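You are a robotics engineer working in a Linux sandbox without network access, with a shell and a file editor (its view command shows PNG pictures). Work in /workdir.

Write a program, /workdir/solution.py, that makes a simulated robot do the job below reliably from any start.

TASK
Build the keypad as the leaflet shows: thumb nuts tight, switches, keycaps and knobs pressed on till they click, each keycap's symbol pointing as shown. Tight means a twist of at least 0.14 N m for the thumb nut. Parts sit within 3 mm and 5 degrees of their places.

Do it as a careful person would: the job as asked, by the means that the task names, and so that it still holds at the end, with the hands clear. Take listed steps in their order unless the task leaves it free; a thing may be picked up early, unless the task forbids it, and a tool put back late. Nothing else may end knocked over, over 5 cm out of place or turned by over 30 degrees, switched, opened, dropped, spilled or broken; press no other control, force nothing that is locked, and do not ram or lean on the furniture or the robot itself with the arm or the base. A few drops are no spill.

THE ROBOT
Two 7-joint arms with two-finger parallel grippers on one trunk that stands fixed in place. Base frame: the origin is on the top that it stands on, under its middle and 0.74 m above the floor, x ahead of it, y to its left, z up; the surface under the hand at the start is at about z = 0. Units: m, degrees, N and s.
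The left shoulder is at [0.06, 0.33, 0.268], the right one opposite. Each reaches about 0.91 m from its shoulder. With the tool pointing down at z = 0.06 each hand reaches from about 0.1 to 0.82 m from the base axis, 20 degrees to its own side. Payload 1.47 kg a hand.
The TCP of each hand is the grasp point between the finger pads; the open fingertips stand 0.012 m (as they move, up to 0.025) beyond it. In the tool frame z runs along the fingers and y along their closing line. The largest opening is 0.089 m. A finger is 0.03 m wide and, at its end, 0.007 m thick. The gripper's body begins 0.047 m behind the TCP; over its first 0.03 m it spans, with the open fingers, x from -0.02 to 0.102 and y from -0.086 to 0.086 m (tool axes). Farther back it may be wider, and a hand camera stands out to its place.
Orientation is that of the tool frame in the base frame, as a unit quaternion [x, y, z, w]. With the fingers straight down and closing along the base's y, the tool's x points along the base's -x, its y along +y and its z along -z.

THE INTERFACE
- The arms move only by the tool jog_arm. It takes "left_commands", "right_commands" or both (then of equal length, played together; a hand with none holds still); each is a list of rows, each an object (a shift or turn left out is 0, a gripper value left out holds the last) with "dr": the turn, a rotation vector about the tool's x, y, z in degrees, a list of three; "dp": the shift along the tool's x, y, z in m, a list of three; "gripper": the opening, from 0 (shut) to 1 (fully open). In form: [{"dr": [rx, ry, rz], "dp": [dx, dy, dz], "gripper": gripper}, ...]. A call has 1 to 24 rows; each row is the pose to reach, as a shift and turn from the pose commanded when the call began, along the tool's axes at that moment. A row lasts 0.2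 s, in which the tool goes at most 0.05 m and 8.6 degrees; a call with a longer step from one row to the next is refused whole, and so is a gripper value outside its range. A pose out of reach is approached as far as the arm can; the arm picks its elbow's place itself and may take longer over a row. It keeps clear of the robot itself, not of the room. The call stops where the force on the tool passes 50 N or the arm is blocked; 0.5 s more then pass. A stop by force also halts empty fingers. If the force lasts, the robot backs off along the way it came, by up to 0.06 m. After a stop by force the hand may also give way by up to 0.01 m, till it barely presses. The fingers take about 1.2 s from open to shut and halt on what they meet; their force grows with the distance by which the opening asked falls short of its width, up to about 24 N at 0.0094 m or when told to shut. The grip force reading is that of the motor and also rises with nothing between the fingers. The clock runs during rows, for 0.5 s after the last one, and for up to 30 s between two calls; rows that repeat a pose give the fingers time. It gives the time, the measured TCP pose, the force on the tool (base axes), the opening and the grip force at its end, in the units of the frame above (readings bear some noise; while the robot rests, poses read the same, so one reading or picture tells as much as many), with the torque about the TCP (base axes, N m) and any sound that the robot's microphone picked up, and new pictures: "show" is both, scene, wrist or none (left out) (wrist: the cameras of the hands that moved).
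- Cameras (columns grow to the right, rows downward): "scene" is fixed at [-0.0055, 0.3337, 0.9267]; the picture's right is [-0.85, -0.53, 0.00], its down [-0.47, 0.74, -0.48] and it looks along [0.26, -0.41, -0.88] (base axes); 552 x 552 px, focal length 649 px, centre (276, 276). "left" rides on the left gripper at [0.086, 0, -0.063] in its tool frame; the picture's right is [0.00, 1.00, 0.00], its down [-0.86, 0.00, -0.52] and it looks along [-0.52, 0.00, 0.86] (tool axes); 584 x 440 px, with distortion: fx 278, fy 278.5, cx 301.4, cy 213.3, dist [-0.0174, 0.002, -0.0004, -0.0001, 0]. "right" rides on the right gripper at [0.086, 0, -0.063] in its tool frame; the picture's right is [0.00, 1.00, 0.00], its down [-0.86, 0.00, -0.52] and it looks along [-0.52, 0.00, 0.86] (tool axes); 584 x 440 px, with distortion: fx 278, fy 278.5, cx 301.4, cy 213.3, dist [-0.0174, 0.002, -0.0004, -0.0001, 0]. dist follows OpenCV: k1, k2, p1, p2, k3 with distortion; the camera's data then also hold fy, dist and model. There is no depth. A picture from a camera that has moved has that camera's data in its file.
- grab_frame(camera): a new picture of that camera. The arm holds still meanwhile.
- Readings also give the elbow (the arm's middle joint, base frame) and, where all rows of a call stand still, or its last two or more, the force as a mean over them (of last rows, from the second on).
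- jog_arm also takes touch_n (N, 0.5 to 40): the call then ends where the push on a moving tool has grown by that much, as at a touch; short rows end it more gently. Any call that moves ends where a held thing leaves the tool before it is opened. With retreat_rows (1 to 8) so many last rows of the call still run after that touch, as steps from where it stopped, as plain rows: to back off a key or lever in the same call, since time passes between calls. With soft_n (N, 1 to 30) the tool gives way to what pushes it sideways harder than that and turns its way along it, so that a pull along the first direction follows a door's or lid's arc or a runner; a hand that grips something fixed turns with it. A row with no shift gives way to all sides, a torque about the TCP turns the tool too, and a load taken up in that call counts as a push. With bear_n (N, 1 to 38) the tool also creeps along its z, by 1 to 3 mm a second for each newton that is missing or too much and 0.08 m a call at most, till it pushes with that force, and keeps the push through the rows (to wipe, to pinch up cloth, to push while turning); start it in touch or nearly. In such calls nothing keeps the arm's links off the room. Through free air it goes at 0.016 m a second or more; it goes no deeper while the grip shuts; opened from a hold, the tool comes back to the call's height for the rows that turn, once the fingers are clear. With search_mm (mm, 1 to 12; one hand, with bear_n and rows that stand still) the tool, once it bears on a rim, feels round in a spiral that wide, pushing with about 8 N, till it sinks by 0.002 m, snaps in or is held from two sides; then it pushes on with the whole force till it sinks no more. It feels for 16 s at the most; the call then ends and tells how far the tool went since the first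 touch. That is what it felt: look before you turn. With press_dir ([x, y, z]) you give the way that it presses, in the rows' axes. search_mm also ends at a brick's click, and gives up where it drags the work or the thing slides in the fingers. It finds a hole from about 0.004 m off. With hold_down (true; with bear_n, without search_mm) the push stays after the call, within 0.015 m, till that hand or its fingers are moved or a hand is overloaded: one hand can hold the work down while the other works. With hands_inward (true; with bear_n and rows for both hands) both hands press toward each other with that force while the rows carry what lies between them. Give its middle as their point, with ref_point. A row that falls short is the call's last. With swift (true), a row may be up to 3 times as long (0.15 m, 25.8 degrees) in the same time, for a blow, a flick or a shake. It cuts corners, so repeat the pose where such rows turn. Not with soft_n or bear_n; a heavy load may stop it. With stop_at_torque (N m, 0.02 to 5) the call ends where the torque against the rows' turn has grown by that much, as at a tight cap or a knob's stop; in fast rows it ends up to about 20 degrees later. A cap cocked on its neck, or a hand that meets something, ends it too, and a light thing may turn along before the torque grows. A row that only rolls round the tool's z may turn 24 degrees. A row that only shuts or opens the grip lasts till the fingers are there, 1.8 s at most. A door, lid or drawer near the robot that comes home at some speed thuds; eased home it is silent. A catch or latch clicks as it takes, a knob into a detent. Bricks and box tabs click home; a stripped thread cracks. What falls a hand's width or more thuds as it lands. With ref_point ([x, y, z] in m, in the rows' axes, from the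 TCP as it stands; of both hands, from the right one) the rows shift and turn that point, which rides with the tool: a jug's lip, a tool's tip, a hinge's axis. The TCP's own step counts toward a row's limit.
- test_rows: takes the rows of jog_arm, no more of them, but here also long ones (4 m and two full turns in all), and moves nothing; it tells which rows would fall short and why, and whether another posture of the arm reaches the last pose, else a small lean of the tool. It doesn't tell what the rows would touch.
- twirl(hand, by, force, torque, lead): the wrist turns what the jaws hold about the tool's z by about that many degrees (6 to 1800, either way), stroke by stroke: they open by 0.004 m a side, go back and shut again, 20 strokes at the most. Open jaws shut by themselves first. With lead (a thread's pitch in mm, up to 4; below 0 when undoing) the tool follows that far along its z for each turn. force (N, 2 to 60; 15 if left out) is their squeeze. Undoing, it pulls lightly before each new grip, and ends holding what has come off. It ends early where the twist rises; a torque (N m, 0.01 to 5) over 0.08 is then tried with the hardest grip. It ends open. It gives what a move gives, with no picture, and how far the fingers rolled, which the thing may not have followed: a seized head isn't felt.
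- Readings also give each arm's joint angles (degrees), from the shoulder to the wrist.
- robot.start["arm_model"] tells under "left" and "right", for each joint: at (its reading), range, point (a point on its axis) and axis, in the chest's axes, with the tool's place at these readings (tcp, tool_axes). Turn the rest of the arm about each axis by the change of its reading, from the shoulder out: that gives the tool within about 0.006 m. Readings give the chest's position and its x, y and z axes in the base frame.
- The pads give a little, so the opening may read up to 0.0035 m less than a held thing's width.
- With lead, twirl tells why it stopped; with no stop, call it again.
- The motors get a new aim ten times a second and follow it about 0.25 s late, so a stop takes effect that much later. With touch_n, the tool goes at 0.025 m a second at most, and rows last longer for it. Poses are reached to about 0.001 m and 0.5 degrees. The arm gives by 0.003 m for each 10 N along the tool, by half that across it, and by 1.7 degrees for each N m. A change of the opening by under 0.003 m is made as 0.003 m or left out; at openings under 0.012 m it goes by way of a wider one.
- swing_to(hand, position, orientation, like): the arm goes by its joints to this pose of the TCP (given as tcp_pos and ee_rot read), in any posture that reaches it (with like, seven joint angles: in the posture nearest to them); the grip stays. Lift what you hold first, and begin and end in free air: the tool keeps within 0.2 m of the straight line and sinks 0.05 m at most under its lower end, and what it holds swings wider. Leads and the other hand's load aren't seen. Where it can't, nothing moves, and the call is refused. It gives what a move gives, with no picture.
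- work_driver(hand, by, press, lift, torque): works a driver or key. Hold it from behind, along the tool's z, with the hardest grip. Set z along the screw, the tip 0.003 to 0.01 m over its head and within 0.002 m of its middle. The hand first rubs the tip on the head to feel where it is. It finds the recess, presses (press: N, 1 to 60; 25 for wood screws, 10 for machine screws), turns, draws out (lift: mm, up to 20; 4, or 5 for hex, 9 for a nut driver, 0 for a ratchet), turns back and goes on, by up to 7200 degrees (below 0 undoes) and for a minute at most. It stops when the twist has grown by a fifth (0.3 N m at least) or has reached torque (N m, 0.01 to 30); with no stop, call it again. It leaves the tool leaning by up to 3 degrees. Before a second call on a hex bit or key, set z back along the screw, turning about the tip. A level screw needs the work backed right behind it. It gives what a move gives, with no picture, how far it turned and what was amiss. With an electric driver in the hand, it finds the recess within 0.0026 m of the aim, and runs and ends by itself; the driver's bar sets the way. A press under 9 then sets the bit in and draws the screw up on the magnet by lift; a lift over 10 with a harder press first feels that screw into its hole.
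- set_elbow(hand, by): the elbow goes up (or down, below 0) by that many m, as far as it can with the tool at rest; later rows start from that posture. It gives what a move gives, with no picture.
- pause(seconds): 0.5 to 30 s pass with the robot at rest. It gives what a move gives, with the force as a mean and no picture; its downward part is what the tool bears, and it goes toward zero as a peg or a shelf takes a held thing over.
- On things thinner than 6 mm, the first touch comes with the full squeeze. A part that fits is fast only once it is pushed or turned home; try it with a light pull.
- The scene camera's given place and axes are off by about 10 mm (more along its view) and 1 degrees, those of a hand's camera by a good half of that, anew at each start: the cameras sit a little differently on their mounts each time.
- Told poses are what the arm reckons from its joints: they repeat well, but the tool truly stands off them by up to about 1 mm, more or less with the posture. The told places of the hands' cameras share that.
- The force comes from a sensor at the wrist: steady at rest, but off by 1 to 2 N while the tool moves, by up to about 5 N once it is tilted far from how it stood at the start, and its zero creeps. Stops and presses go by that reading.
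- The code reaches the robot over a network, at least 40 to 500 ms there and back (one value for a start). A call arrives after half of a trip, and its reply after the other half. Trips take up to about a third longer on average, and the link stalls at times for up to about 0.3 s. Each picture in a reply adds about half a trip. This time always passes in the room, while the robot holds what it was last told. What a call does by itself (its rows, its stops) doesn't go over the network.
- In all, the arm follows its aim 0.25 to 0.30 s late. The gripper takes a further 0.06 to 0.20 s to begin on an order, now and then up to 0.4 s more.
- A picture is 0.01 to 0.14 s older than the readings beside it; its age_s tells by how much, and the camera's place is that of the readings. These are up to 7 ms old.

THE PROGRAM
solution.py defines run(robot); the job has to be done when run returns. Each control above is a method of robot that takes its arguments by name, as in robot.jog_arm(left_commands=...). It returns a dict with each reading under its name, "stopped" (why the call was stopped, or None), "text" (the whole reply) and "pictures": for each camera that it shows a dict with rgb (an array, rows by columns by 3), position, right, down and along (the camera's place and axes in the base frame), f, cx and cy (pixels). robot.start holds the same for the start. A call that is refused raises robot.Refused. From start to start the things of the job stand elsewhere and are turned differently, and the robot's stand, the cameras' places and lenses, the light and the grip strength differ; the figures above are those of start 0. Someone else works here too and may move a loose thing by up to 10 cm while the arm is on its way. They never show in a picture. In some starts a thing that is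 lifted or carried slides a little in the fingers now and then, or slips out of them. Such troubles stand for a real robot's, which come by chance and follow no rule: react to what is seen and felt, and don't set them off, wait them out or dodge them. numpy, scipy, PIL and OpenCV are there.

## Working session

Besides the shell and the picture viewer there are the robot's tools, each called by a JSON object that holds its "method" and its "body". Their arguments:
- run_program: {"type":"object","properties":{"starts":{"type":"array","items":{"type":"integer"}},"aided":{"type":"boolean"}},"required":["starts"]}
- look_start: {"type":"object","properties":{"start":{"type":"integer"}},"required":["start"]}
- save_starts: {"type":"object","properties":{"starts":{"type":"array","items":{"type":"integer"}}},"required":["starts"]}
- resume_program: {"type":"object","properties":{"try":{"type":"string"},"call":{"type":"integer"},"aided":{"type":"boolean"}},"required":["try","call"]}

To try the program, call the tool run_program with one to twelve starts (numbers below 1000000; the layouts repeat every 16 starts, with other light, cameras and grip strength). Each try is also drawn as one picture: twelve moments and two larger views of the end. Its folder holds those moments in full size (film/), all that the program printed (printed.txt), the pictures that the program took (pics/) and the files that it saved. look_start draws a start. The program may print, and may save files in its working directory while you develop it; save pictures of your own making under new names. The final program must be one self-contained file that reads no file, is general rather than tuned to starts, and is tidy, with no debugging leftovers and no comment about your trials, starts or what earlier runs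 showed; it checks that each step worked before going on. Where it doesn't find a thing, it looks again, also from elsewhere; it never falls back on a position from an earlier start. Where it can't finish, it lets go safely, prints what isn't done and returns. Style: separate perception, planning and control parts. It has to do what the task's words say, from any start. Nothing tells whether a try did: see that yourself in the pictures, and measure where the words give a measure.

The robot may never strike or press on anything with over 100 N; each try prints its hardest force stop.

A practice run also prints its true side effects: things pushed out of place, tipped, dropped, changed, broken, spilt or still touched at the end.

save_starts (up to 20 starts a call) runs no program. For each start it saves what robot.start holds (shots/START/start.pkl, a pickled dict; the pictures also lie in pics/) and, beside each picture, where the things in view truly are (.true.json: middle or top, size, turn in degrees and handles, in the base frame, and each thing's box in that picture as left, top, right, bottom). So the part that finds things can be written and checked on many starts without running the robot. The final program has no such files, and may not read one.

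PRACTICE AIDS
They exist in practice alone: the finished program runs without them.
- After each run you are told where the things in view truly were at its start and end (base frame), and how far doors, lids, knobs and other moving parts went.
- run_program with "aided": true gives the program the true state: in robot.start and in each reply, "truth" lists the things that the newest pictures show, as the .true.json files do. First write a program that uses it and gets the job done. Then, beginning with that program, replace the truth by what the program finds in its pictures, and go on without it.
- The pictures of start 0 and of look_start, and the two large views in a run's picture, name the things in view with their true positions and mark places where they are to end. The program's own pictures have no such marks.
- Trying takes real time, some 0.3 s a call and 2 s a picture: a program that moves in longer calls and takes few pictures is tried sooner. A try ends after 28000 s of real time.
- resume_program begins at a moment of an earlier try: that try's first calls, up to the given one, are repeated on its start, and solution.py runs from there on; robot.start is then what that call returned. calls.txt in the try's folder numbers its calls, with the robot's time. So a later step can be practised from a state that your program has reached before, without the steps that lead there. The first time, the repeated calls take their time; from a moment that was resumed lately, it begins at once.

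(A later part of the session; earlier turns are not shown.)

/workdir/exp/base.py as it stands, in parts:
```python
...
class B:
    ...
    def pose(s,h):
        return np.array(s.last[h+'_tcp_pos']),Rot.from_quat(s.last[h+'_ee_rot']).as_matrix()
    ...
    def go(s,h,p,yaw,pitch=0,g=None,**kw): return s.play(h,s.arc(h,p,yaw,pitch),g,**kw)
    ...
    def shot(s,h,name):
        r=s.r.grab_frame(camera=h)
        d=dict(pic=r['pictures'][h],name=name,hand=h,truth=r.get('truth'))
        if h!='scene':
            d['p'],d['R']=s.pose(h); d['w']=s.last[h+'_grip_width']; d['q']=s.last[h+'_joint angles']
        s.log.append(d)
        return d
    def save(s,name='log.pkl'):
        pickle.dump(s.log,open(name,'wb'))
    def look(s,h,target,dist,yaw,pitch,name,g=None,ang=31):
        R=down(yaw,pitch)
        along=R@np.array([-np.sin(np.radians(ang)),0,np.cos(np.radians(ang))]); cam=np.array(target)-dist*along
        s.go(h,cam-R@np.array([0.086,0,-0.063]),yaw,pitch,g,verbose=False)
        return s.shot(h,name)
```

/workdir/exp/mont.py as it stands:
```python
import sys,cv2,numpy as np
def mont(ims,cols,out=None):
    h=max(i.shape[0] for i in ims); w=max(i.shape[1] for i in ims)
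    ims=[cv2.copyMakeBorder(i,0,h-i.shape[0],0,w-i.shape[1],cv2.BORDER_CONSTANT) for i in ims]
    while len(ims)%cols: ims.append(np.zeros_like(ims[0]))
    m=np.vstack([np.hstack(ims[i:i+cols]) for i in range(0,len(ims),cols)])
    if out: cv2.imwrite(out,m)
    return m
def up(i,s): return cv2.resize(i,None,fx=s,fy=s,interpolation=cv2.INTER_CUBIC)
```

View /workdir/v/a.png

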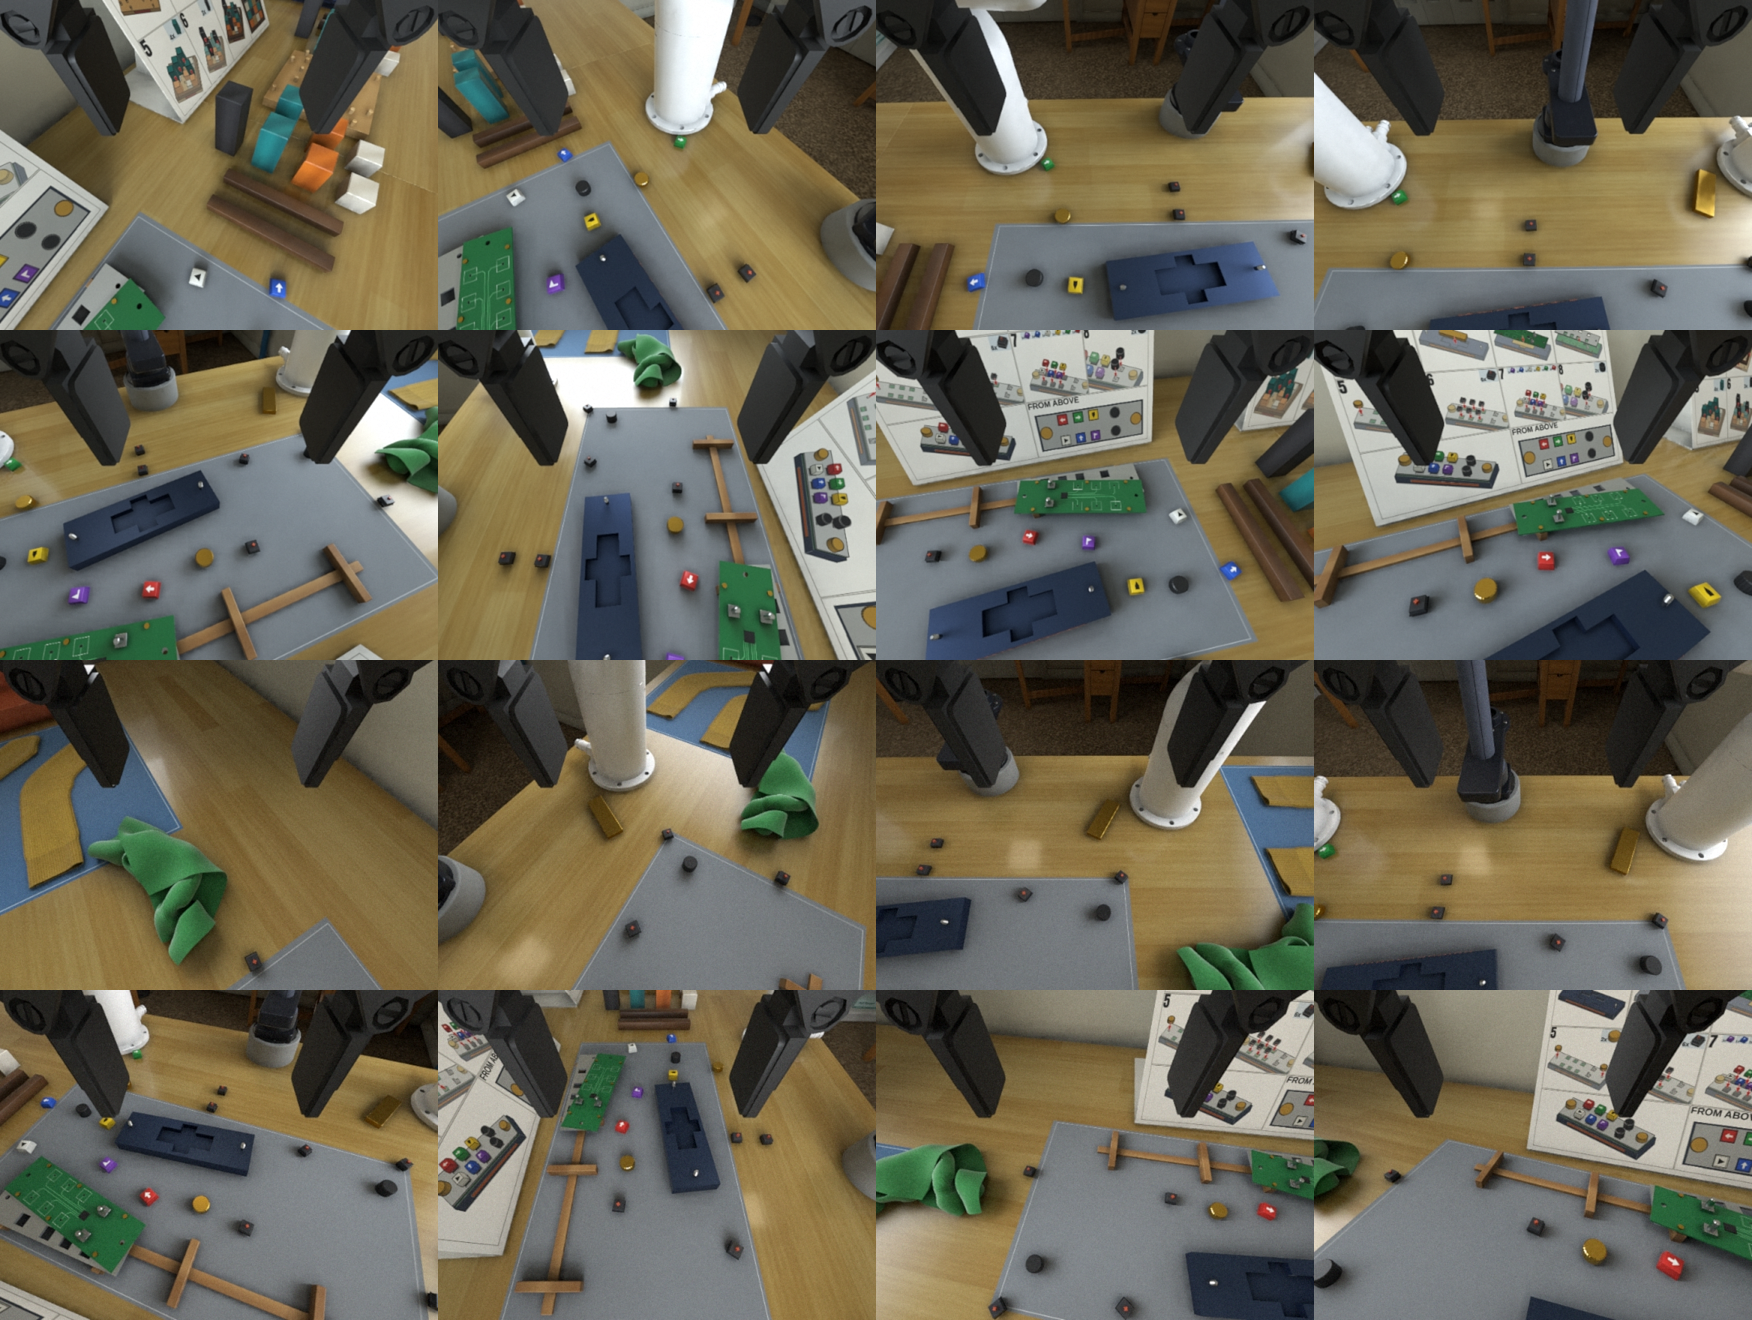

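```bash
cd /workdir
cat exp/base.py > solution.py; cat >> solution.py <<'EOF'
def run(robot):
    b=B(robot)
    T=robot.start['truth']
    def get(n,i=0): return np.array([t for t in T if t['name']==n][i]['centre'])
    for h,sg in (('left',1),('right',-1)):
        b.go(h,(0.3,0.5*sg,0.3),120 if sg>0 else 240,verbose=False)
    h='left'
    for n,c in (('case',get('keypad case')),('plate',get('switch plate')),('board',get('circuit board'))):
        for yaw,d,pitch in ((10,0.17,0),(90,0.19,0),(135,0.17,0),(180,0.17,-15),(180,0.16,15),(225,0.17,0),(270,0.19,0)):
            b.look(h,c,d,yaw,pitch,n)
        b.go(h,(0.33,0.1,0.2),180,verbose=False)
    c=get('keypad case')
    b.look(h,c+[0,0.085,0.01],0.115,10,25,'stud',ang=22); b.look(h,c+[0,0.085,0.01],0.115,90,25,'stud',ang=22)
    b.go(h,(0.33,0.1,0.2),90,verbose=False)
    c=get('circuit board')
    b.look(h,c+[0.04,0.01,0.0],0.125,100,25,'enc',ang=22)
    b.go(h,(0.33,0.1,0.2),90,verbose=False)
    for n,c in (('weight',get('brass weight')),('switch',np.array([0.27,0.2,0.008])),('caps',np.array([0.15,-0.03,0.008]))):
        for yaw,d,pitch in ((100,0.16,0),(180,0.15,0),(200,0.13,25),(250,0.15,0)):
            b.look(h,c,d,yaw,pitch,n)
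        b.go(h,(0.33,0.1,0.2),180,verbose=False)
    b.save()
EOF
python3 -c "
import json
for t in json.load(open('shots/7/pics/000_scene.true.json'))['things']: print(t['name'],t['centre'],t['yaw'])"
```

```text
keypad case [0.259, 0.045, 0.017] -87.0
brass weight [0.156, 0.214, 0.005] 172.0
circuit board [0.374, 0.331, 0.01] 13.0
switch plate [0.385, -0.055, 0.016] -90.0
thumb nut [0.062, -0.157, 0.007] 24.0
thumb nut [0.157, -0.106, 0.007] -128.0
key switch [0.321, 0.095, 0.008] -62.0
key switch [0.32, 0.051, 0.008] 167.0
key switch [0.262, 0.197, 0.008] 126.0
key switch [0.263, 0.249, 0.008] -48.0
key switch [0.299, 0.354, 0.008] -76.0
key switch [0.078, 0.163, 0.008] -166.0
red keycap [0.112, -0.033, 0.006] 31.0
green keycap [0.376, -0.25, 0.006] -161.0
yellow keycap [0.095, -0.102, 0.006] 101.0
white keycap [0.162, 0.046, 0.006] -130.0
```

{"method": "run_program", "body": {"starts": [7], "aided": true}}

```text
start 7: the program ran to its end; ended at 144 s after 85 calls; force stops 0; side effects: none; picture: runs/005_start7/film.png
truly, at the start (base frame, m): keypad case middle [0.259, 0.045, 0.017], turned -87.0 degrees; brass weight middle [0.156, 0.214, 0.005], turned 172.0 degrees; circuit board middle [0.374, 0.331, 0.01], turned 13.0 degrees; switch plate middle [0.385, -0.055, 0.016], turned -90.0 degrees; thumb nut middle [0.062, -0.157, 0.007], turned 24.0 degrees; thumb nut middle [0.157, -0.106, 0.007], turned -128.0 degrees; key switch middle [0.321, 0.095, 0.008], turned -62.0 degrees; key switch middle [0.32, 0.051, 0.008], turned 167.0 degrees; key switch middle [0.262, 0.197, 0.008], turned 126.0 degrees; key switch middle [0.263, 0.249, 0.008], turned -48.0 degrees; key switch middle [0.299, 0.354, 0.008], turned -76.0 degrees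; key switch middle [0.078, 0.163, 0.008], turned -166.0 degrees; red keycap middle [0.112, -0.033, 0.006], turned 31.0 degrees; green keycap middle [0.376, -0.25, 0.006], turned -161.0 degrees; yellow keycap middle [0.095, -0.102, 0.006], turned 101.0 degrees; white keycap middle [0.162, 0.046, 0.006], turned -130.0 degrees
truly, at the end (base frame, m): keypad case middle [0.259, 0.045, 0.017], turned -87.0 degrees; brass weight middle [0.156, 0.214, 0.005], turned 172.0 degrees; circuit board middle [0.374, 0.331, 0.01], turned 13.0 degrees; switch plate middle [0.385, -0.055, 0.016], turned -90.0 degrees; thumb nut middle [0.062, -0.157, 0.007], turned 24.0 degrees; thumb nut middle [0.157, -0.106, 0.007], turned -128.0 degrees; key switch middle [0.321, 0.095, 0.008], turned -62.0 degrees; key switch middle [0.32, 0.051, 0.008], turned 167.0 degrees; key switch middle [0.262, 0.197, 0.008], turned 126.0 degrees; key switch middle [0.263, 0.249, 0.008], turned -48.0 degrees; key switch middle [0.299, 0.354, 0.008], turned -76.0 degrees; key switch middle [0.078, 0.163, 0.008], turned -166.0 degrees; red keycap middle [0.112, -0.033, 0.006], turned 31.0 degrees; green keycap middle [0.376, -0.25, 0.006], turned -161.0 degrees; yellow keycap middle [0.095, -0.102, 0.006], turned 101.0 degrees; white keycap middle [0.162, 0.046, 0.006], turned -130.0 degrees
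```

```bash
cd /workdir; D=$(ls -d runs/* | tail -1); echo $D; python3 -c "
import sys; sys.path.insert(0,'exp')
from mont import *
import pickle
L=pickle.load(open('$D/log.pkl','rb'))
I=[cv2.rotate(d['pic']['rgb'][:,:,::-1].copy(),cv2.ROTATE_180) for d in L]
mont([up(i[100:],0.52) for i in I],6,'v/a.png')
"
```

```text
runs/005_start7
```

View /workdir/v/a.png

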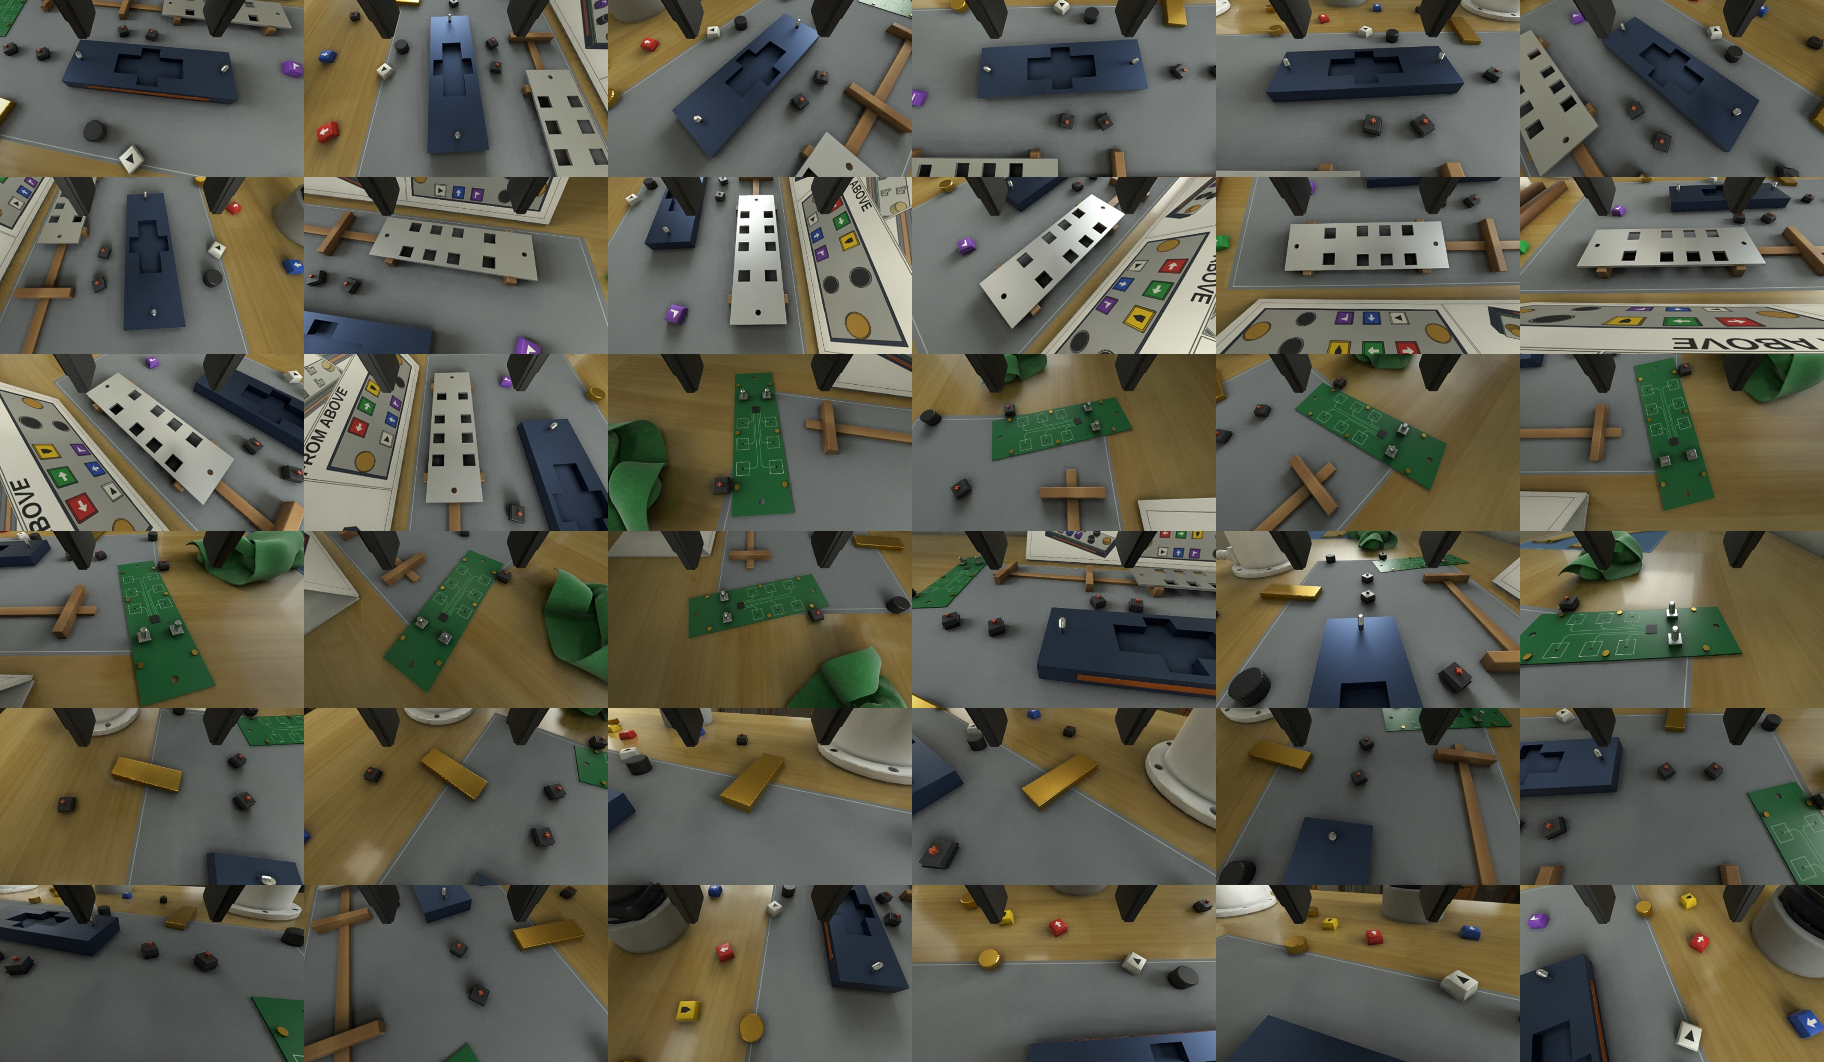

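```bash
cd /workdir; python3 -c "
import sys; sys.path.insert(0,'exp')
from mont import *
import pickle
L=pickle.load(open('runs/005_start7/log.pkl','rb'))
I=[cv2.rotate(d['pic']['rgb'][:,:,::-1].copy(),cv2.ROTATE_180) for d in L]
def c(i,x,y,r=45):
    x=int((x%304)/0.52); y=int((y%177)/0.52)+100
    x=min(max(x,r),584-r); y=min(max(y,r),440-r)
    im=I[i][y-r:y+r,x-r:x+r].astype(np.float32)/255
    return up((im**0.6*255).astype(np.uint8),360/(2*r))
mont([c(21,1062,625,30),c(21,955,620,30),c(22,1360,620,30),c(22,1455,680,40),c(22,1250,688,45),c(23,1675,625,50),c(23,1570,605,35),c(28,1250,852,45),c(30,207,960,30),c(30,20,965,35),c(34,1460,985,42),c(33,990,960,30),c(33,1183,977,36),c(32,688,1010,30),c(21,1170,640,90)],5,'v/a.png')
"
cat exp/base.py > solution.py; cat >> solution.py <<'EOF'
def run(robot):
    b=B(robot)
    for h,sg in (('left',1),('right',-1)):
        b.go(h,(0.3,0.5*sg,0.3),120 if sg>0 else 240,verbose=False)
    b.shot('scene','scene')
    for h,sg in (('right',-1),('left',1)):
        for p,yaw,pitch in [((0.30,0.33,0.22),100,0),((0.36,0.25,0.22),30,0),((0.36,0.03,0.22),0,0),((0.24,0.14,0.22),100,0),((0.22,0.22,0.24),180,0),((0.13,0.11,0.24),190,0),((0.33,0.06,0.22),200,0),((0.33,0.08,0.22),265,0)]:
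            b.go(h,(p[0],p[1]*sg,p[2]),yaw*sg,pitch,verbose=False); b.shot(h,'survey')
        b.go(h,(0.3,0.5*sg,0.3),120 if sg>0 else 240,verbose=False)
    b.save()
EOF
```

```text
(no output)
```

View /workdir/v/a.png

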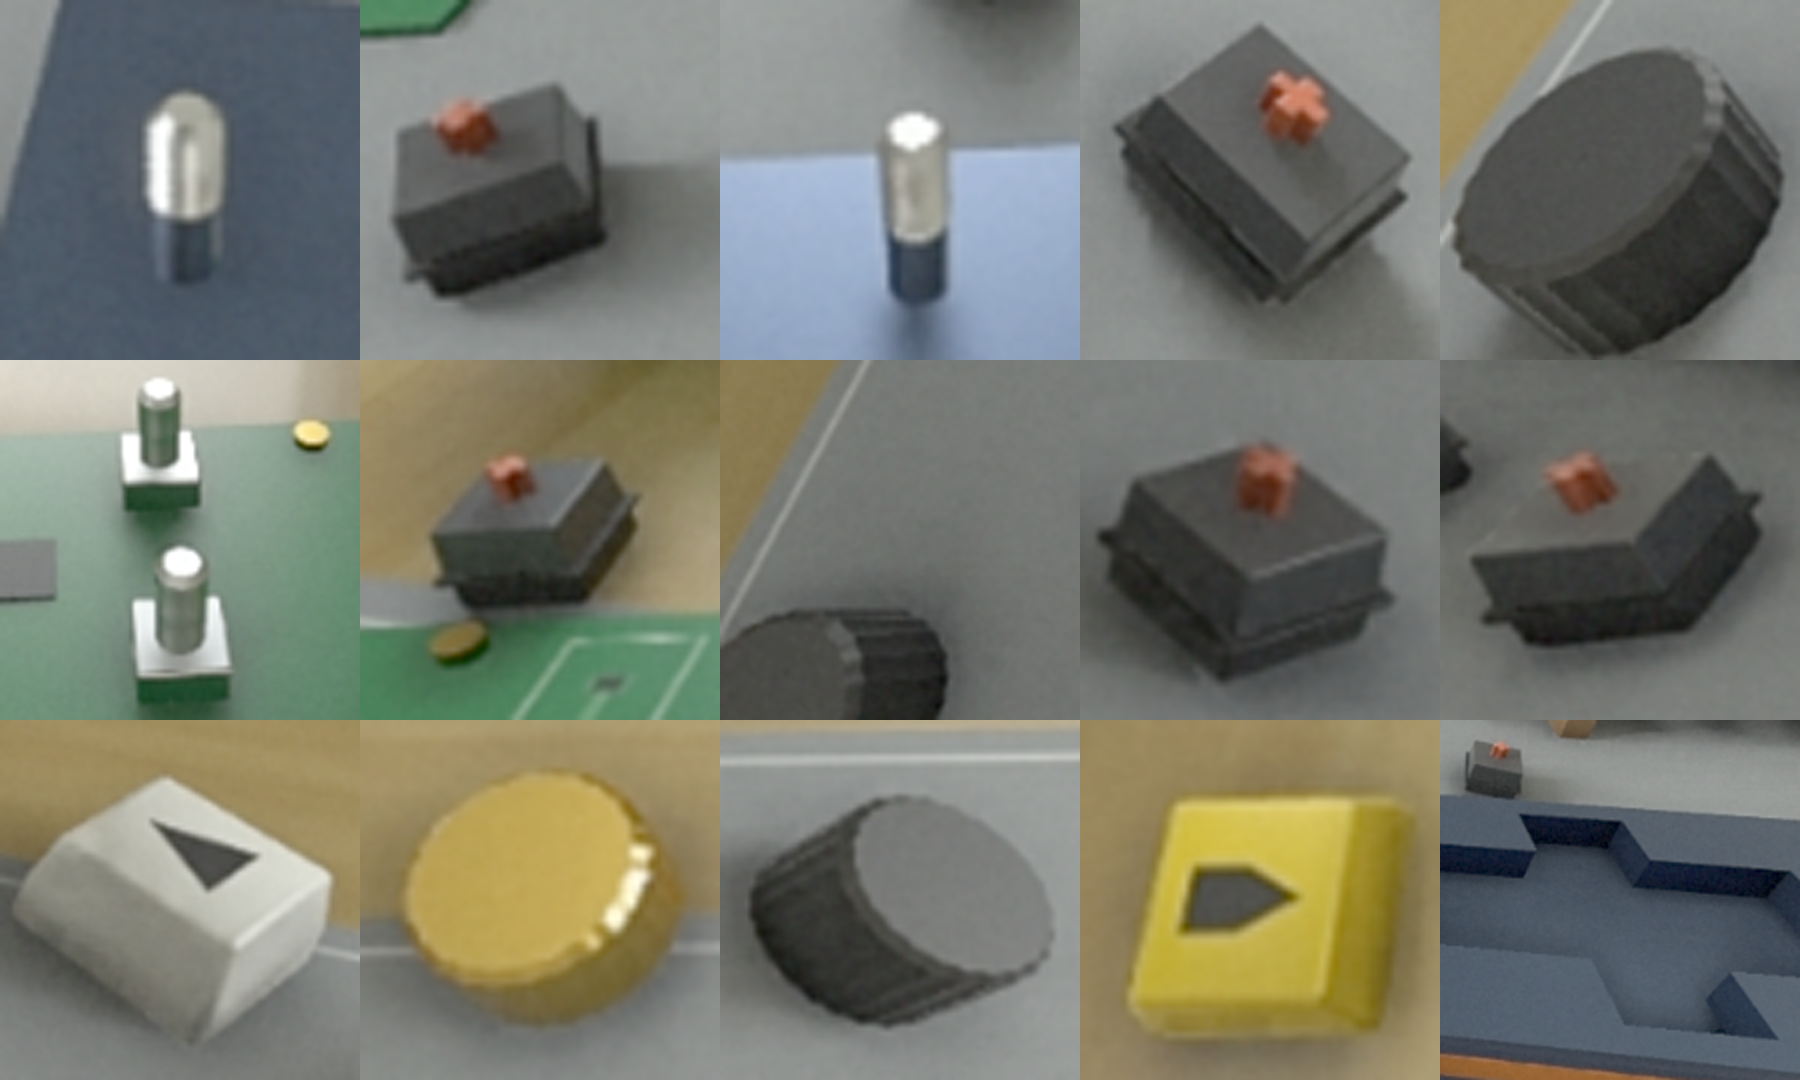

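{"method": "run_program", "body": {"starts": [1,2,3,5,6,9,11,13,14,15], "aided": true}}

```text
start 1: the program ran to its end; ended at 64 s after 38 calls; force stops 0; side effects: none; picture: runs/006_start1/film.png
truly, at the start (base frame, m): keypad case middle [0.349, -0.055, 0.017], turned -90.0 degrees; brass weight middle [0.136, 0.133, 0.005], turned 129.0 degrees; circuit board middle [0.35, 0.186, 0.01], turned 32.0 degrees; switch plate middle [0.452, -0.149, 0.016], turned -91.0 degrees; thumb nut middle [0.171, -0.182, 0.007], turned -31.0 degrees; thumb nut middle [0.115, -0.184, 0.007], turned 94.0 degrees; key switch middle [0.209, -0.004, 0.008], turned 88.0 degrees; key switch middle [0.085, -0.001, 0.008], turned 20.0 degrees; key switch middle [0.089, 0.206, 0.008], turned 60.0 degrees; key switch middle [0.122, -0.139, 0.008], turned -74.0 degrees; key switch middle [0.162, 0.023, 0.008], turned 57.0 degrees; key switch middle [0.206, 0.093, 0.008], turned -30.0 degrees; red keycap middle [0.074, -0.185, 0.006], turned 25.0 degrees; green keycap middle [0.236, 0.054, 0.006], turned 71.0 degrees; yellow keycap middle [0.354, -0.345, 0.006], turned 15.0 degrees; white keycap middle [0.205, -0.055, 0.006], turned 165.0 degrees
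truly, at the end (base frame, m): keypad case middle [0.349, -0.055, 0.017], turned -90.0 degrees; brass weight middle [0.136, 0.133, 0.005], turned 129.0 degrees; circuit board middle [0.35, 0.186, 0.01], turned 32.0 degrees; switch plate middle [0.452, -0.149, 0.016], turned -91.0 degrees; thumb nut middle [0.171, -0.182, 0.007], turned -31.0 degrees; thumb nut middle [0.115, -0.184, 0.007], turned 94.0 degrees; key switch middle [0.209, -0.004, 0.008], turned 88.0 degrees; key switch middle [0.085, -0.001, 0.008], turned 20.0 degrees; key switch middle [0.089, 0.206, 0.008], turned 60.0 degrees; key switch middle [0.122, -0.139, 0.008], turned -74.0 degrees; key switch middle [0.162, 0.023, 0.008], turned 57.0 degrees; key switch middle [0.206, 0.093, 0.008], turned -30.0 degrees; red keycap middle [0.074, -0.185, 0.006], turned 25.0 degrees; green keycap middle [0.236, 0.054, 0.006], turned 71.0 degrees; yellow keycap middle [0.354, -0.345, 0.006], turned 15.0 degrees; white keycap middle [0.205, -0.055, 0.006], turned 165.0 degrees

start 2: the program ran to its end; ended at 78 s after 37 calls; force stops 0; side effects: none; picture: runs/006_start2/film.png
truly, at the start (base frame, m): keypad case middle [0.283, -0.031, 0.017], turned -88.0 degrees; brass weight middle [0.391, 0.22, 0.005], turned 35.0 degrees; circuit board middle [0.439, -0.032, 0.023], turned 107.0 degrees; switch plate middle [0.46, -0.198, 0.016], turned -86.0 degrees; thumb nut middle [0.251, -0.272, 0.007], turned 58.0 degrees; thumb nut middle [0.13, -0.222, 0.007], turned -114.0 degrees; key switch middle [0.193, 0.232, 0.008], turned 176.0 degrees; key switch middle [0.126, 0.212, 0.008], turned -13.0 degrees; key switch middle [0.264, 0.314, 0.008], turned 53.0 degrees;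 key switch middle [0.222, 0.039, 0.008], turned -99.0 degrees; key switch middle [0.125, -0.034, 0.008], turned -94.0 degrees; key switch middle [0.344, 0.052, 0.008], turned 179.0 degrees; red keycap middle [0.144, -0.095, 0.006], turned -6.0 degrees; green keycap middle [0.237, -0.323, 0.006], turned 56.0 degrees; yellow keycap middle [0.289, -0.201, 0.006], turned -13.0 degrees; white keycap middle [0.288, -0.338, 0.006], turned -77.0 degrees
truly, at the end (base frame, m): keypad case middle [0.283, -0.031, 0.017], turned -88.0 degrees; brass weight middle [0.391, 0.22, 0.005], turned 35.0 degrees; circuit board middle [0.439, -0.032, 0.023], turned 107.0 degrees; switch plate middle [0.46, -0.198, 0.016], turned -86.0 degrees; thumb nut middle [0.251, -0.272, 0.007], turned 58.0 degrees; thumb nut middle [0.13, -0.222, 0.007], turned -114.0 degrees; key switch middle [0.193, 0.232, 0.008], turned 176.0 degrees; key switch middle [0.126, 0.212, 0.008], turned -13.0 degrees; key switch middle [0.264, 0.314, 0.008], turned 53.0 degrees; key switch middle [0.222, 0.039, 0.008], turned -99.0 degrees; key switch middle [0.125, -0.034, 0.008], turned -94.0 degrees; key switch middle [0.344, 0.052, 0.008], turned 179.0 degrees; red keycap middle [0.144, -0.095, 0.006], turned -6.0 degrees; green keycap middle [0.237, -0.323, 0.006], turned 56.0 degrees; yellow keycap middle [0.289, -0.201, 0.006], turned -13.0 degrees; white keycap middle [0.288, -0.338, 0.006], turned -77.0 degrees

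start 3: the program ran to its end; ended at 66 s after 37 calls; force stops 0; side effects: none; picture: runs/006_start3/film.png
truly, at the start (base frame, m): keypad case middle [0.328, -0.062, 0.017], turned -83.0 degrees; brass weight middle [0.363, 0.132, 0.005], turned -98.0 degrees; circuit board middle [0.162, -0.097, 0.02], turned 121.0 degrees; switch plate middle [0.435, -0.155, 0.016], turned -90.0 degrees; thumb nut middle [0.176, 0.088, 0.007], turned -139.0 degrees; thumb nut middle [0.033, -0.12, 0.007], turned -38.0 degrees; key switch middle [0.497, 0.09, 0.008], turned 96.0 degrees; key switch middle [0.242, 0.159, 0.008], turned 134.0 degrees; key switch middle [0.353, 0.233, 0.008], turned 104.0 degrees; key switch middle [0.242, 0.059, 0.008], turned 127.0 degrees; key switch middle [0.294, 0.093, 0.008], turned -44.0 degrees; key switch middle [0.247, 0.206, 0.008], turned -115.0 degrees; red keycap middle [0.356, -0.303, 0.006], turned -161.0 degrees; green keycap middle [0.217, -0.062, 0.006], turned -112.0 degrees; yellow keycap middle [0.358, -0.347, 0.006], turned -4.0 degrees; white keycap middle [0.276, -0.269, 0.006], turned 81.0 degrees
truly, at the end (base frame, m): keypad case middle [0.328, -0.062, 0.017], turned -83.0 degrees; brass weight middle [0.363, 0.132, 0.005], turned -98.0 degrees; circuit board middle [0.162, -0.097, 0.02], turned 121.0 degrees; switch plate middle [0.435, -0.155, 0.016], turned -90.0 degrees; thumb nut middle [0.176, 0.088, 0.007], turned -139.0 degrees; thumb nut middle [0.033, -0.12, 0.007], turned -38.0 degrees; key switch middle [0.497, 0.09, 0.008], turned 96.0 degrees; key switch middle [0.242, 0.159, 0.008], turned 134.0 degrees; key switch middle [0.353, 0.233, 0.008], turned 104.0 degrees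; key switch middle [0.242, 0.059, 0.008], turned 127.0 degrees; key switch middle [0.294, 0.093, 0.008], turned -44.0 degrees; key switch middle [0.247, 0.206, 0.008], turned -115.0 degrees; red keycap middle [0.356, -0.303, 0.006], turned -161.0 degrees; green keycap middle [0.217, -0.062, 0.006], turned -112.0 degrees; yellow keycap middle [0.358, -0.347, 0.006], turned -4.0 degrees; white keycap middle [0.276, -0.269, 0.006], turned 81.0 degrees

start 5: the program ran to its end; ended at 68 s after 37 calls; force stops 0; side effects: none; picture: runs/006_start5/film.png
truly, at the start (base frame, m): keypad case middle [0.14, 0.106, 0.017], turned 63.0 degrees; brass weight middle [0.265, 0.214, 0.005], turned -115.0 degrees; circuit board middle [0.426, 0.238, 0.02], turned 120.0 degrees; switch plate middle [0.436, -0.105, 0.016], turned -90.0 degrees; thumb nut middle [0.362, -0.095, 0.007], turned 59.0 degrees; thumb nut middle [0.243, 0.031, 0.007], turned -14.0 degrees; key switch middle [0.155, 0.327, 0.008], turned -94.0 degrees; key switch middle [0.36, 0.0, 0.008], turned 89.0 degrees; key switch middle [0.127, -0.047, 0.008], turned 89.0 degrees; key switch middle [0.338, -0.204, 0.008], turned -65.0 degrees; key switch middle [0.28, 0.338, 0.008], turned 5.0 degrees; key switch middle [0.292, 0.041, 0.008], turned -13.0 degrees; red keycap middle [0.449, -0.254, 0.006], turned 115.0 degrees; green keycap middle [0.275, -0.16, 0.006], turned -128.0 degrees; yellow keycap middle [0.432, -0.322, 0.006], turned 28.0 degrees; white keycap middle [0.231, -0.116, 0.006], turned 84.0 degrees
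truly, at the end (base frame, m): keypad case middle [0.14, 0.106, 0.017], turned 63.0 degrees; brass weight middle [0.265, 0.214, 0.005], turned -115.0 degrees; circuit board middle [0.426, 0.238, 0.02], turned 120.0 degrees; switch plate middle [0.436, -0.105, 0.016], turned -90.0 degrees; thumb nut middle [0.362, -0.095, 0.007], turned 59.0 degrees; thumb nut middle [0.243, 0.031, 0.007], turned -14.0 degrees; key switch middle [0.155, 0.327, 0.008], turned -94.0 degrees; key switch middle [0.36, 0.0, 0.008], turned 89.0 degrees; key switch middle [0.127, -0.047, 0.008], turned 89.0 degrees; key switch middle [0.338, -0.204, 0.008], turned -65.0 degrees; key switch middle [0.28, 0.338, 0.008], turned 5.0 degrees; key switch middle [0.292, 0.041, 0.008], turned -13.0 degrees; red keycap middle [0.449, -0.254, 0.006], turned 115.0 degrees; green keycap middle [0.275, -0.16, 0.006], turned -128.0 degrees; yellow keycap middle [0.432, -0.322, 0.006], turned 28.0 degrees; white keycap middle [0.231, -0.116, 0.006], turned 84.0 degrees

start 6: the program ran to its end; ended at 56 s after 37 calls; force stops 0; side effects: none; picture: runs/006_start6/film.png
truly, at the start (base frame, m): keypad case middle [0.283, 0.049, 0.017], turned -91.0 degrees; brass weight middle [0.152, 0.232, 0.005], turned -37.0 degrees; circuit board middle [0.483, 0.017, 0.019], turned 92.0 degrees; switch plate middle [0.432, -0.034, 0.016], turned -88.0 degrees; thumb nut middle [0.307, -0.135, 0.007], turned 171.0 degrees; thumb nut middle [0.36, -0.192, 0.007], turned -100.0 degrees; key switch middle [0.361, 0.3, 0.008], turned 11.0 degrees; key switch middle [0.278, 0.214, 0.008], turned -175.0 degrees; key switch middle [0.36, 0.202, 0.008], turned 40.0 degrees; key switch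 middle [0.23, 0.332, 0.008], turned 18.0 degrees; key switch middle [0.182, 0.17, 0.008], turned 137.0 degrees; key switch middle [0.161, 0.311, 0.008], turned -129.0 degrees; red keycap middle [0.129, -0.12, 0.006], turned -110.0 degrees; green keycap middle [0.122, 0.061, 0.006], turned 85.0 degrees; yellow keycap middle [0.216, -0.012, 0.006], turned -79.0 degrees; white keycap middle [0.148, -0.035, 0.006], turned -110.0 degrees
truly, at the end (base frame, m): keypad case middle [0.283, 0.049, 0.017], turned -91.0 degrees; brass weight middle [0.152, 0.232, 0.005], turned -37.0 degrees; circuit board middle [0.483, 0.017, 0.019], turned 92.0 degrees; switch plate middle [0.432, -0.034, 0.016], turned -88.0 degrees; thumb nut middle [0.307, -0.135, 0.007], turned 171.0 degrees; thumb nut middle [0.36, -0.192, 0.007], turned -100.0 degrees; key switch middle [0.361, 0.3, 0.008], turned 11.0 degrees; key switch middle [0.278, 0.214, 0.008], turned -175.0 degrees; key switch middle [0.36, 0.202, 0.008], turned 40.0 degrees; key switch middle [0.23, 0.332, 0.008], turned 18.0 degrees; key switch middle [0.182, 0.17, 0.008], turned 137.0 degrees; red keycap middle [0.129, -0.12, 0.006], turned -110.0 degrees; green keycap middle [0.122, 0.061, 0.006], turned 85.0 degrees; yellow keycap middle [0.216, -0.012, 0.006], turned -79.0 degrees; white keycap middle [0.148, -0.035, 0.006], turned -110.0 degrees; blue keycap middle [0.209, 0.064, 0.006], turned 3.0 degrees

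start 9: the program ran to its end; ended at 64 s after 39 calls; force stops 0; side effects: none; picture: runs/006_start9/film.png
truly, at the start (base frame, m): keypad case middle [0.284, 0.161, 0.017], turned -96.0 degrees; brass weight middle [0.307, 0.379, 0.005], turned -99.0 degrees; circuit board middle [0.426, 0.347, 0.022], turned 88.0 degrees; switch plate middle [0.428, 0.029, 0.016], turned -90.0 degrees; thumb nut middle [0.2, 0.052, 0.007], turned 162.0 degrees; thumb nut middle [0.361, 0.157, 0.007], turned -49.0 degrees; key switch middle [0.216, 0.33, 0.008], turned -109.0 degrees; key switch middle [0.13, 0.237, 0.008], turned 34.0 degrees; key switch middle [0.308, 0.304, 0.008], turned -176.0 degrees; key switch middle [0.356, 0.377, 0.008], turned 123.0 degrees; red keycap middle [0.133, 0.001, 0.006], turned 103.0 degrees; green keycap middle [0.205, 0.118, 0.006], turned -37.0 degrees; yellow keycap middle [0.289, -0.004, 0.006], turned 167.0 degrees; white keycap middle [0.332, -0.122, 0.006], turned -82.0 degrees; blue keycap middle [0.491, 0.169, 0.006], turned -75.0 degrees; purple keycap middle [0.332, -0.047, 0.006], turned 93.0 degrees
truly, at the end (base frame, m): keypad case middle [0.284, 0.161, 0.017], turned -96.0 degrees; brass weight middle [0.307, 0.379, 0.005], turned -99.0 degrees; circuit board middle [0.426, 0.347, 0.022], turned 88.0 degrees; switch plate middle [0.428, 0.029, 0.016], turned -90.0 degrees; thumb nut middle [0.2, 0.052, 0.007], turned 162.0 degrees; thumb nut middle [0.361, 0.157, 0.007], turned -49.0 degrees; key switch middle [0.216, 0.33, 0.008], turned -109.0 degrees; key switch middle [0.13, 0.237, 0.008], turned 34.0 degrees; key switch middle [0.147, 0.475, 0.008], turned 65.0 degrees; key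 switch middle [0.308, 0.304, 0.008], turned -176.0 degrees; key switch middle [0.356, 0.377, 0.008], turned 123.0 degrees; key switch middle [0.203, 0.387, 0.008], turned -97.0 degrees; red keycap middle [0.133, 0.001, 0.006], turned 103.0 degrees; green keycap middle [0.205, 0.118, 0.006], turned -37.0 degrees; yellow keycap middle [0.289, -0.004, 0.006], turned 167.0 degrees; white keycap middle [0.332, -0.122, 0.006], turned -82.0 degrees

start 11: the program ran to its end; ended at 61 s after 38 calls; force stops 0; side effects: none; picture: runs/006_start11/film.png
truly, at the start (base frame, m): keypad case middle [0.315, -0.074, 0.017], turned -89.0 degrees; brass weight middle [0.379, 0.177, 0.005], turned -90.0 degrees; circuit board middle [0.385, 0.201, 0.019], turned -7.0 degrees; switch plate middle [0.435, -0.155, 0.016], turned -90.0 degrees; thumb nut middle [0.427, -0.294, 0.007], turned 57.0 degrees; thumb nut middle [0.23, -0.213, 0.007], turned 17.0 degrees; key switch middle [0.368, 0.089, 0.008], turned -14.0 degrees; key switch middle [0.249, 0.247, 0.008], turned 84.0 degrees; key switch middle [0.212, 0.224, 0.008], turned 177.0 degrees; key switch middle [0.321, -0.199, 0.008], turned 107.0 degrees; key switch middle [0.104, -0.02, 0.008], turned -54.0 degrees; key switch middle [0.31, 0.099, 0.008], turned 5.0 degrees; red keycap middle [0.36, -0.299, 0.006], turned 38.0 degrees; green keycap middle [0.163, -0.314, 0.006], turned 155.0 degrees; yellow keycap middle [0.495, -0.061, 0.006], turned 101.0 degrees; white keycap middle [0.088, -0.231, 0.006], turned 147.0 degrees
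truly, at the end (base frame, m): keypad case middle [0.315, -0.074, 0.017], turned -89.0 degrees; brass weight middle [0.379, 0.177, 0.005], turned -90.0 degrees; circuit board middle [0.385, 0.201, 0.019], turned -7.0 degrees; switch plate middle [0.435, -0.155, 0.016], turned -90.0 degrees; thumb nut middle [0.427, -0.294, 0.007], turned 57.0 degrees; thumb nut middle [0.23, -0.213, 0.007], turned 17.0 degrees; key switch middle [0.368, 0.089, 0.008], turned -14.0 degrees; key switch middle [0.249, 0.247, 0.008], turned 84.0 degrees; key switch middle [0.212, 0.224, 0.008], turned 177.0 degrees; key switch middle [0.321, -0.199, 0.008], turned 107.0 degrees; key switch middle [0.104, -0.02, 0.008], turned -54.0 degrees; key switch middle [0.31, 0.099, 0.008], turned 5.0 degrees; red keycap middle [0.36, -0.299, 0.006], turned 38.0 degrees; green keycap middle [0.163, -0.314, 0.006], turned 155.0 degrees; yellow keycap middle [0.495, -0.061, 0.006], turned 101.0 degrees; white keycap middle [0.088, -0.231, 0.006], turned 147.0 degrees

start 13: the program ran to its end; ended at 59 s after 37 calls; force stops 0; side effects: none; picture: runs/006_start13/film.png
truly, at the start (base frame, m): keypad case middle [0.245, 0.01, 0.017], turned -90.0 degrees; brass weight middle [0.098, 0.111, 0.005], turned -47.0 degrees; circuit board middle [0.336, 0.095, 0.018], turned 69.0 degrees; switch plate middle [0.386, -0.106, 0.016], turned -90.0 degrees; thumb nut middle [0.282, -0.138, 0.007], turned -29.0 degrees; thumb nut middle [0.157, -0.094, 0.007], turned -163.0 degrees; key switch middle [0.008, 0.089, 0.008], turned -106.0 degrees; key switch middle [0.103, -0.047, 0.008], turned -128.0 degrees; key switch middle [0.265, 0.203, 0.008], turned 69.0 degrees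; key switch middle [0.15, 0.182, 0.008], turned -117.0 degrees; key switch middle [0.174, 0.126, 0.008], turned 130.0 degrees; red keycap middle [0.164, 0.055, 0.006], turned -165.0 degrees; green keycap middle [0.122, -0.265, 0.006], turned 29.0 degrees; white keycap middle [0.471, -0.23, 0.006], turned 26.0 degrees; blue keycap middle [0.263, 0.15, 0.006], turned 55.0 degrees; purple keycap middle [0.266, -0.184, 0.006], turned 26.0 degrees
truly, at the end (base frame, m): keypad case middle [0.245, 0.01, 0.017], turned -90.0 degrees; brass weight middle [0.098, 0.111, 0.005], turned -47.0 degrees; circuit board middle [0.336, 0.095, 0.018], turned 69.0 degrees; switch plate middle [0.386, -0.106, 0.016], turned -90.0 degrees; thumb nut middle [0.282, -0.138, 0.007], turned -29.0 degrees; thumb nut middle [0.157, -0.094, 0.007], turned -163.0 degrees; key switch middle [0.008, 0.089, 0.008], turned -106.0 degrees; key switch middle [0.103, -0.047, 0.008], turned -128.0 degrees; key switch middle [0.265, 0.203, 0.008], turned 69.0 degrees; key switch middle [0.072, 0.019, 0.008], turned -157.0 degrees; key switch middle [0.15, 0.182, 0.008], turned -117.0 degrees; key switch middle [0.174, 0.126, 0.008], turned 130.0 degrees; red keycap middle [0.164, 0.055, 0.006], turned -165.0 degrees; green keycap middle [0.122, -0.265, 0.006], turned 29.0 degrees; white keycap middle [0.471, -0.23, 0.006], turned 26.0 degrees; blue keycap middle [0.263, 0.15, 0.006], turned 55.0 degrees

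start 14: the program ran to its end; ended at 56 s after 37 calls; force stops 0; side effects: none; picture: runs/006_start14/film.png
truly, at the start (base frame, m): keypad case middle [0.245, -0.037, 0.017], turned -91.0 degrees; brass weight middle [0.003, 0.092, 0.005], turned -146.0 degrees; circuit board middle [0.356, 0.092, 0.014], turned -11.0 degrees; switch plate middle [0.38, -0.116, 0.016], turned -101.0 degrees; thumb nut middle [0.262, 0.175, 0.007], turned 117.0 degrees; thumb nut middle [0.17, -0.066, 0.007], turned -151.0 degrees; key switch middle [0.171, 0.011, 0.008], turned -163.0 degrees; key switch middle [0.129, -0.061, 0.008], turned 132.0 degrees; key switch middle [0.15, 0.083, 0.008], turned -82.0 degrees; key switch middle [0.301, 0.342, 0.008], turned 132.0 degrees; key switch middle [0.105, 0.106, 0.008], turned 64.0 degrees; key switch middle [0.218, 0.139, 0.008], turned -79.0 degrees; red keycap middle [0.174, -0.185, 0.006], turned -10.0 degrees; green keycap middle [0.158, -0.287, 0.006], turned -174.0 degrees; yellow keycap middle [0.073, -0.049, 0.006], turned -126.0 degrees; white keycap middle [0.316, -0.127, 0.006], turned -165.0 degrees
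truly, at the end (base frame, m): keypad case middle [0.245, -0.037, 0.017], turned -91.0 degrees; brass weight middle [0.003, 0.092, 0.005], turned -146.0 degrees; circuit board middle [0.356, 0.092, 0.014], turned -11.0 degrees; switch plate middle [0.38, -0.116, 0.016], turned -101.0 degrees; thumb nut middle [0.262, 0.175, 0.007], turned 117.0 degrees; thumb nut middle [0.17, -0.066, 0.007], turned -151.0 degrees; key switch middle [0.171, 0.011, 0.008], turned -163.0 degrees; key switch middle [0.129, -0.061, 0.008], turned 132.0 degrees; key switch middle [0.15, 0.083, 0.008], turned -82.0 degrees; key switch middle [0.301, 0.342, 0.008], turned 132.0 degrees; key switch middle [0.105, 0.106, 0.008], turned 64.0 degrees; key switch middle [0.218, 0.139, 0.008], turned -79.0 degrees; red keycap middle [0.174, -0.185, 0.006], turned -10.0 degrees; green keycap middle [0.158, -0.287, 0.006], turned -174.0 degrees; yellow keycap middle [0.073, -0.049, 0.006], turned -126.0 degrees; white keycap middle [0.316, -0.127, 0.006], turned -165.0 degrees

start 15: the program ran to its end; ended at 58 s after 37 calls; force stops 0; side effects: none; picture: runs/006_start15/film.png
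truly, at the start (base frame, m): keypad case middle [0.295, 0.06, 0.017], turned -90.0 degrees; brass weight middle [0.295, 0.214, 0.005], turned -88.0 degrees; circuit board middle [0.415, -0.165, 0.018], turned -47.0 degrees; switch plate middle [0.452, -0.036, 0.016], turned -92.0 degrees; thumb nut middle [0.247, -0.123, 0.007], turned -59.0 degrees; thumb nut middle [0.374, 0.12, 0.007], turned -174.0 degrees; key switch middle [0.431, 0.375, 0.008], turned -113.0 degrees; key switch middle [0.377, 0.034, 0.008], turned 178.0 degrees; key switch middle [0.203, 0.109, 0.008], turned 21.0 degrees; key switch middle [0.201, 0.318, 0.008], turned 11.0 degrees; key switch middle [0.146, 0.264, 0.008], turned -77.0 degrees; red keycap middle [0.238, 0.164, 0.006], turned 11.0 degrees; green keycap middle [0.266, -0.233, 0.006], turned 103.0 degrees; yellow keycap middle [0.302, -0.179, 0.006], turned 48.0 degrees; white keycap middle [0.162, -0.16, 0.006], turned -88.0 degrees; blue keycap middle [0.373, -0.227, 0.006], turned 165.0 degrees
truly, at the end (base frame, m): keypad case middle [0.295, 0.06, 0.017], turned -90.0 degrees; brass weight middle [0.295, 0.214, 0.005], turned -88.0 degrees; circuit board middle [0.415, -0.165, 0.018], turned -47.0 degrees; switch plate middle [0.452, -0.036, 0.016], turned -92.0 degrees; thumb nut middle [0.247, -0.123, 0.007], turned -59.0 degrees; thumb nut middle [0.374, 0.12, 0.007], turned -174.0 degrees; key switch middle [0.431, 0.375, 0.008], turned -113.0 degrees; key switch middle [0.377, 0.034, 0.008], turned 178.0 degrees; key switch middle [0.203, 0.109, 0.008], turned 21.0 degrees; key switch middle [0.119, 0.133, 0.008], turned -43.0 degrees; key switch middle [0.201, 0.318, 0.008], turned 11.0 degrees; key switch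 middle [0.146, 0.264, 0.008], turned -77.0 degrees; red keycap middle [0.238, 0.164, 0.006], turned 11.0 degrees; green keycap middle [0.266, -0.233, 0.006], turned 103.0 degrees; yellow keycap middle [0.302, -0.179, 0.006], turned 48.0 degrees; white keycap middle [0.162, -0.16, 0.006], turned -88.0 degrees
```

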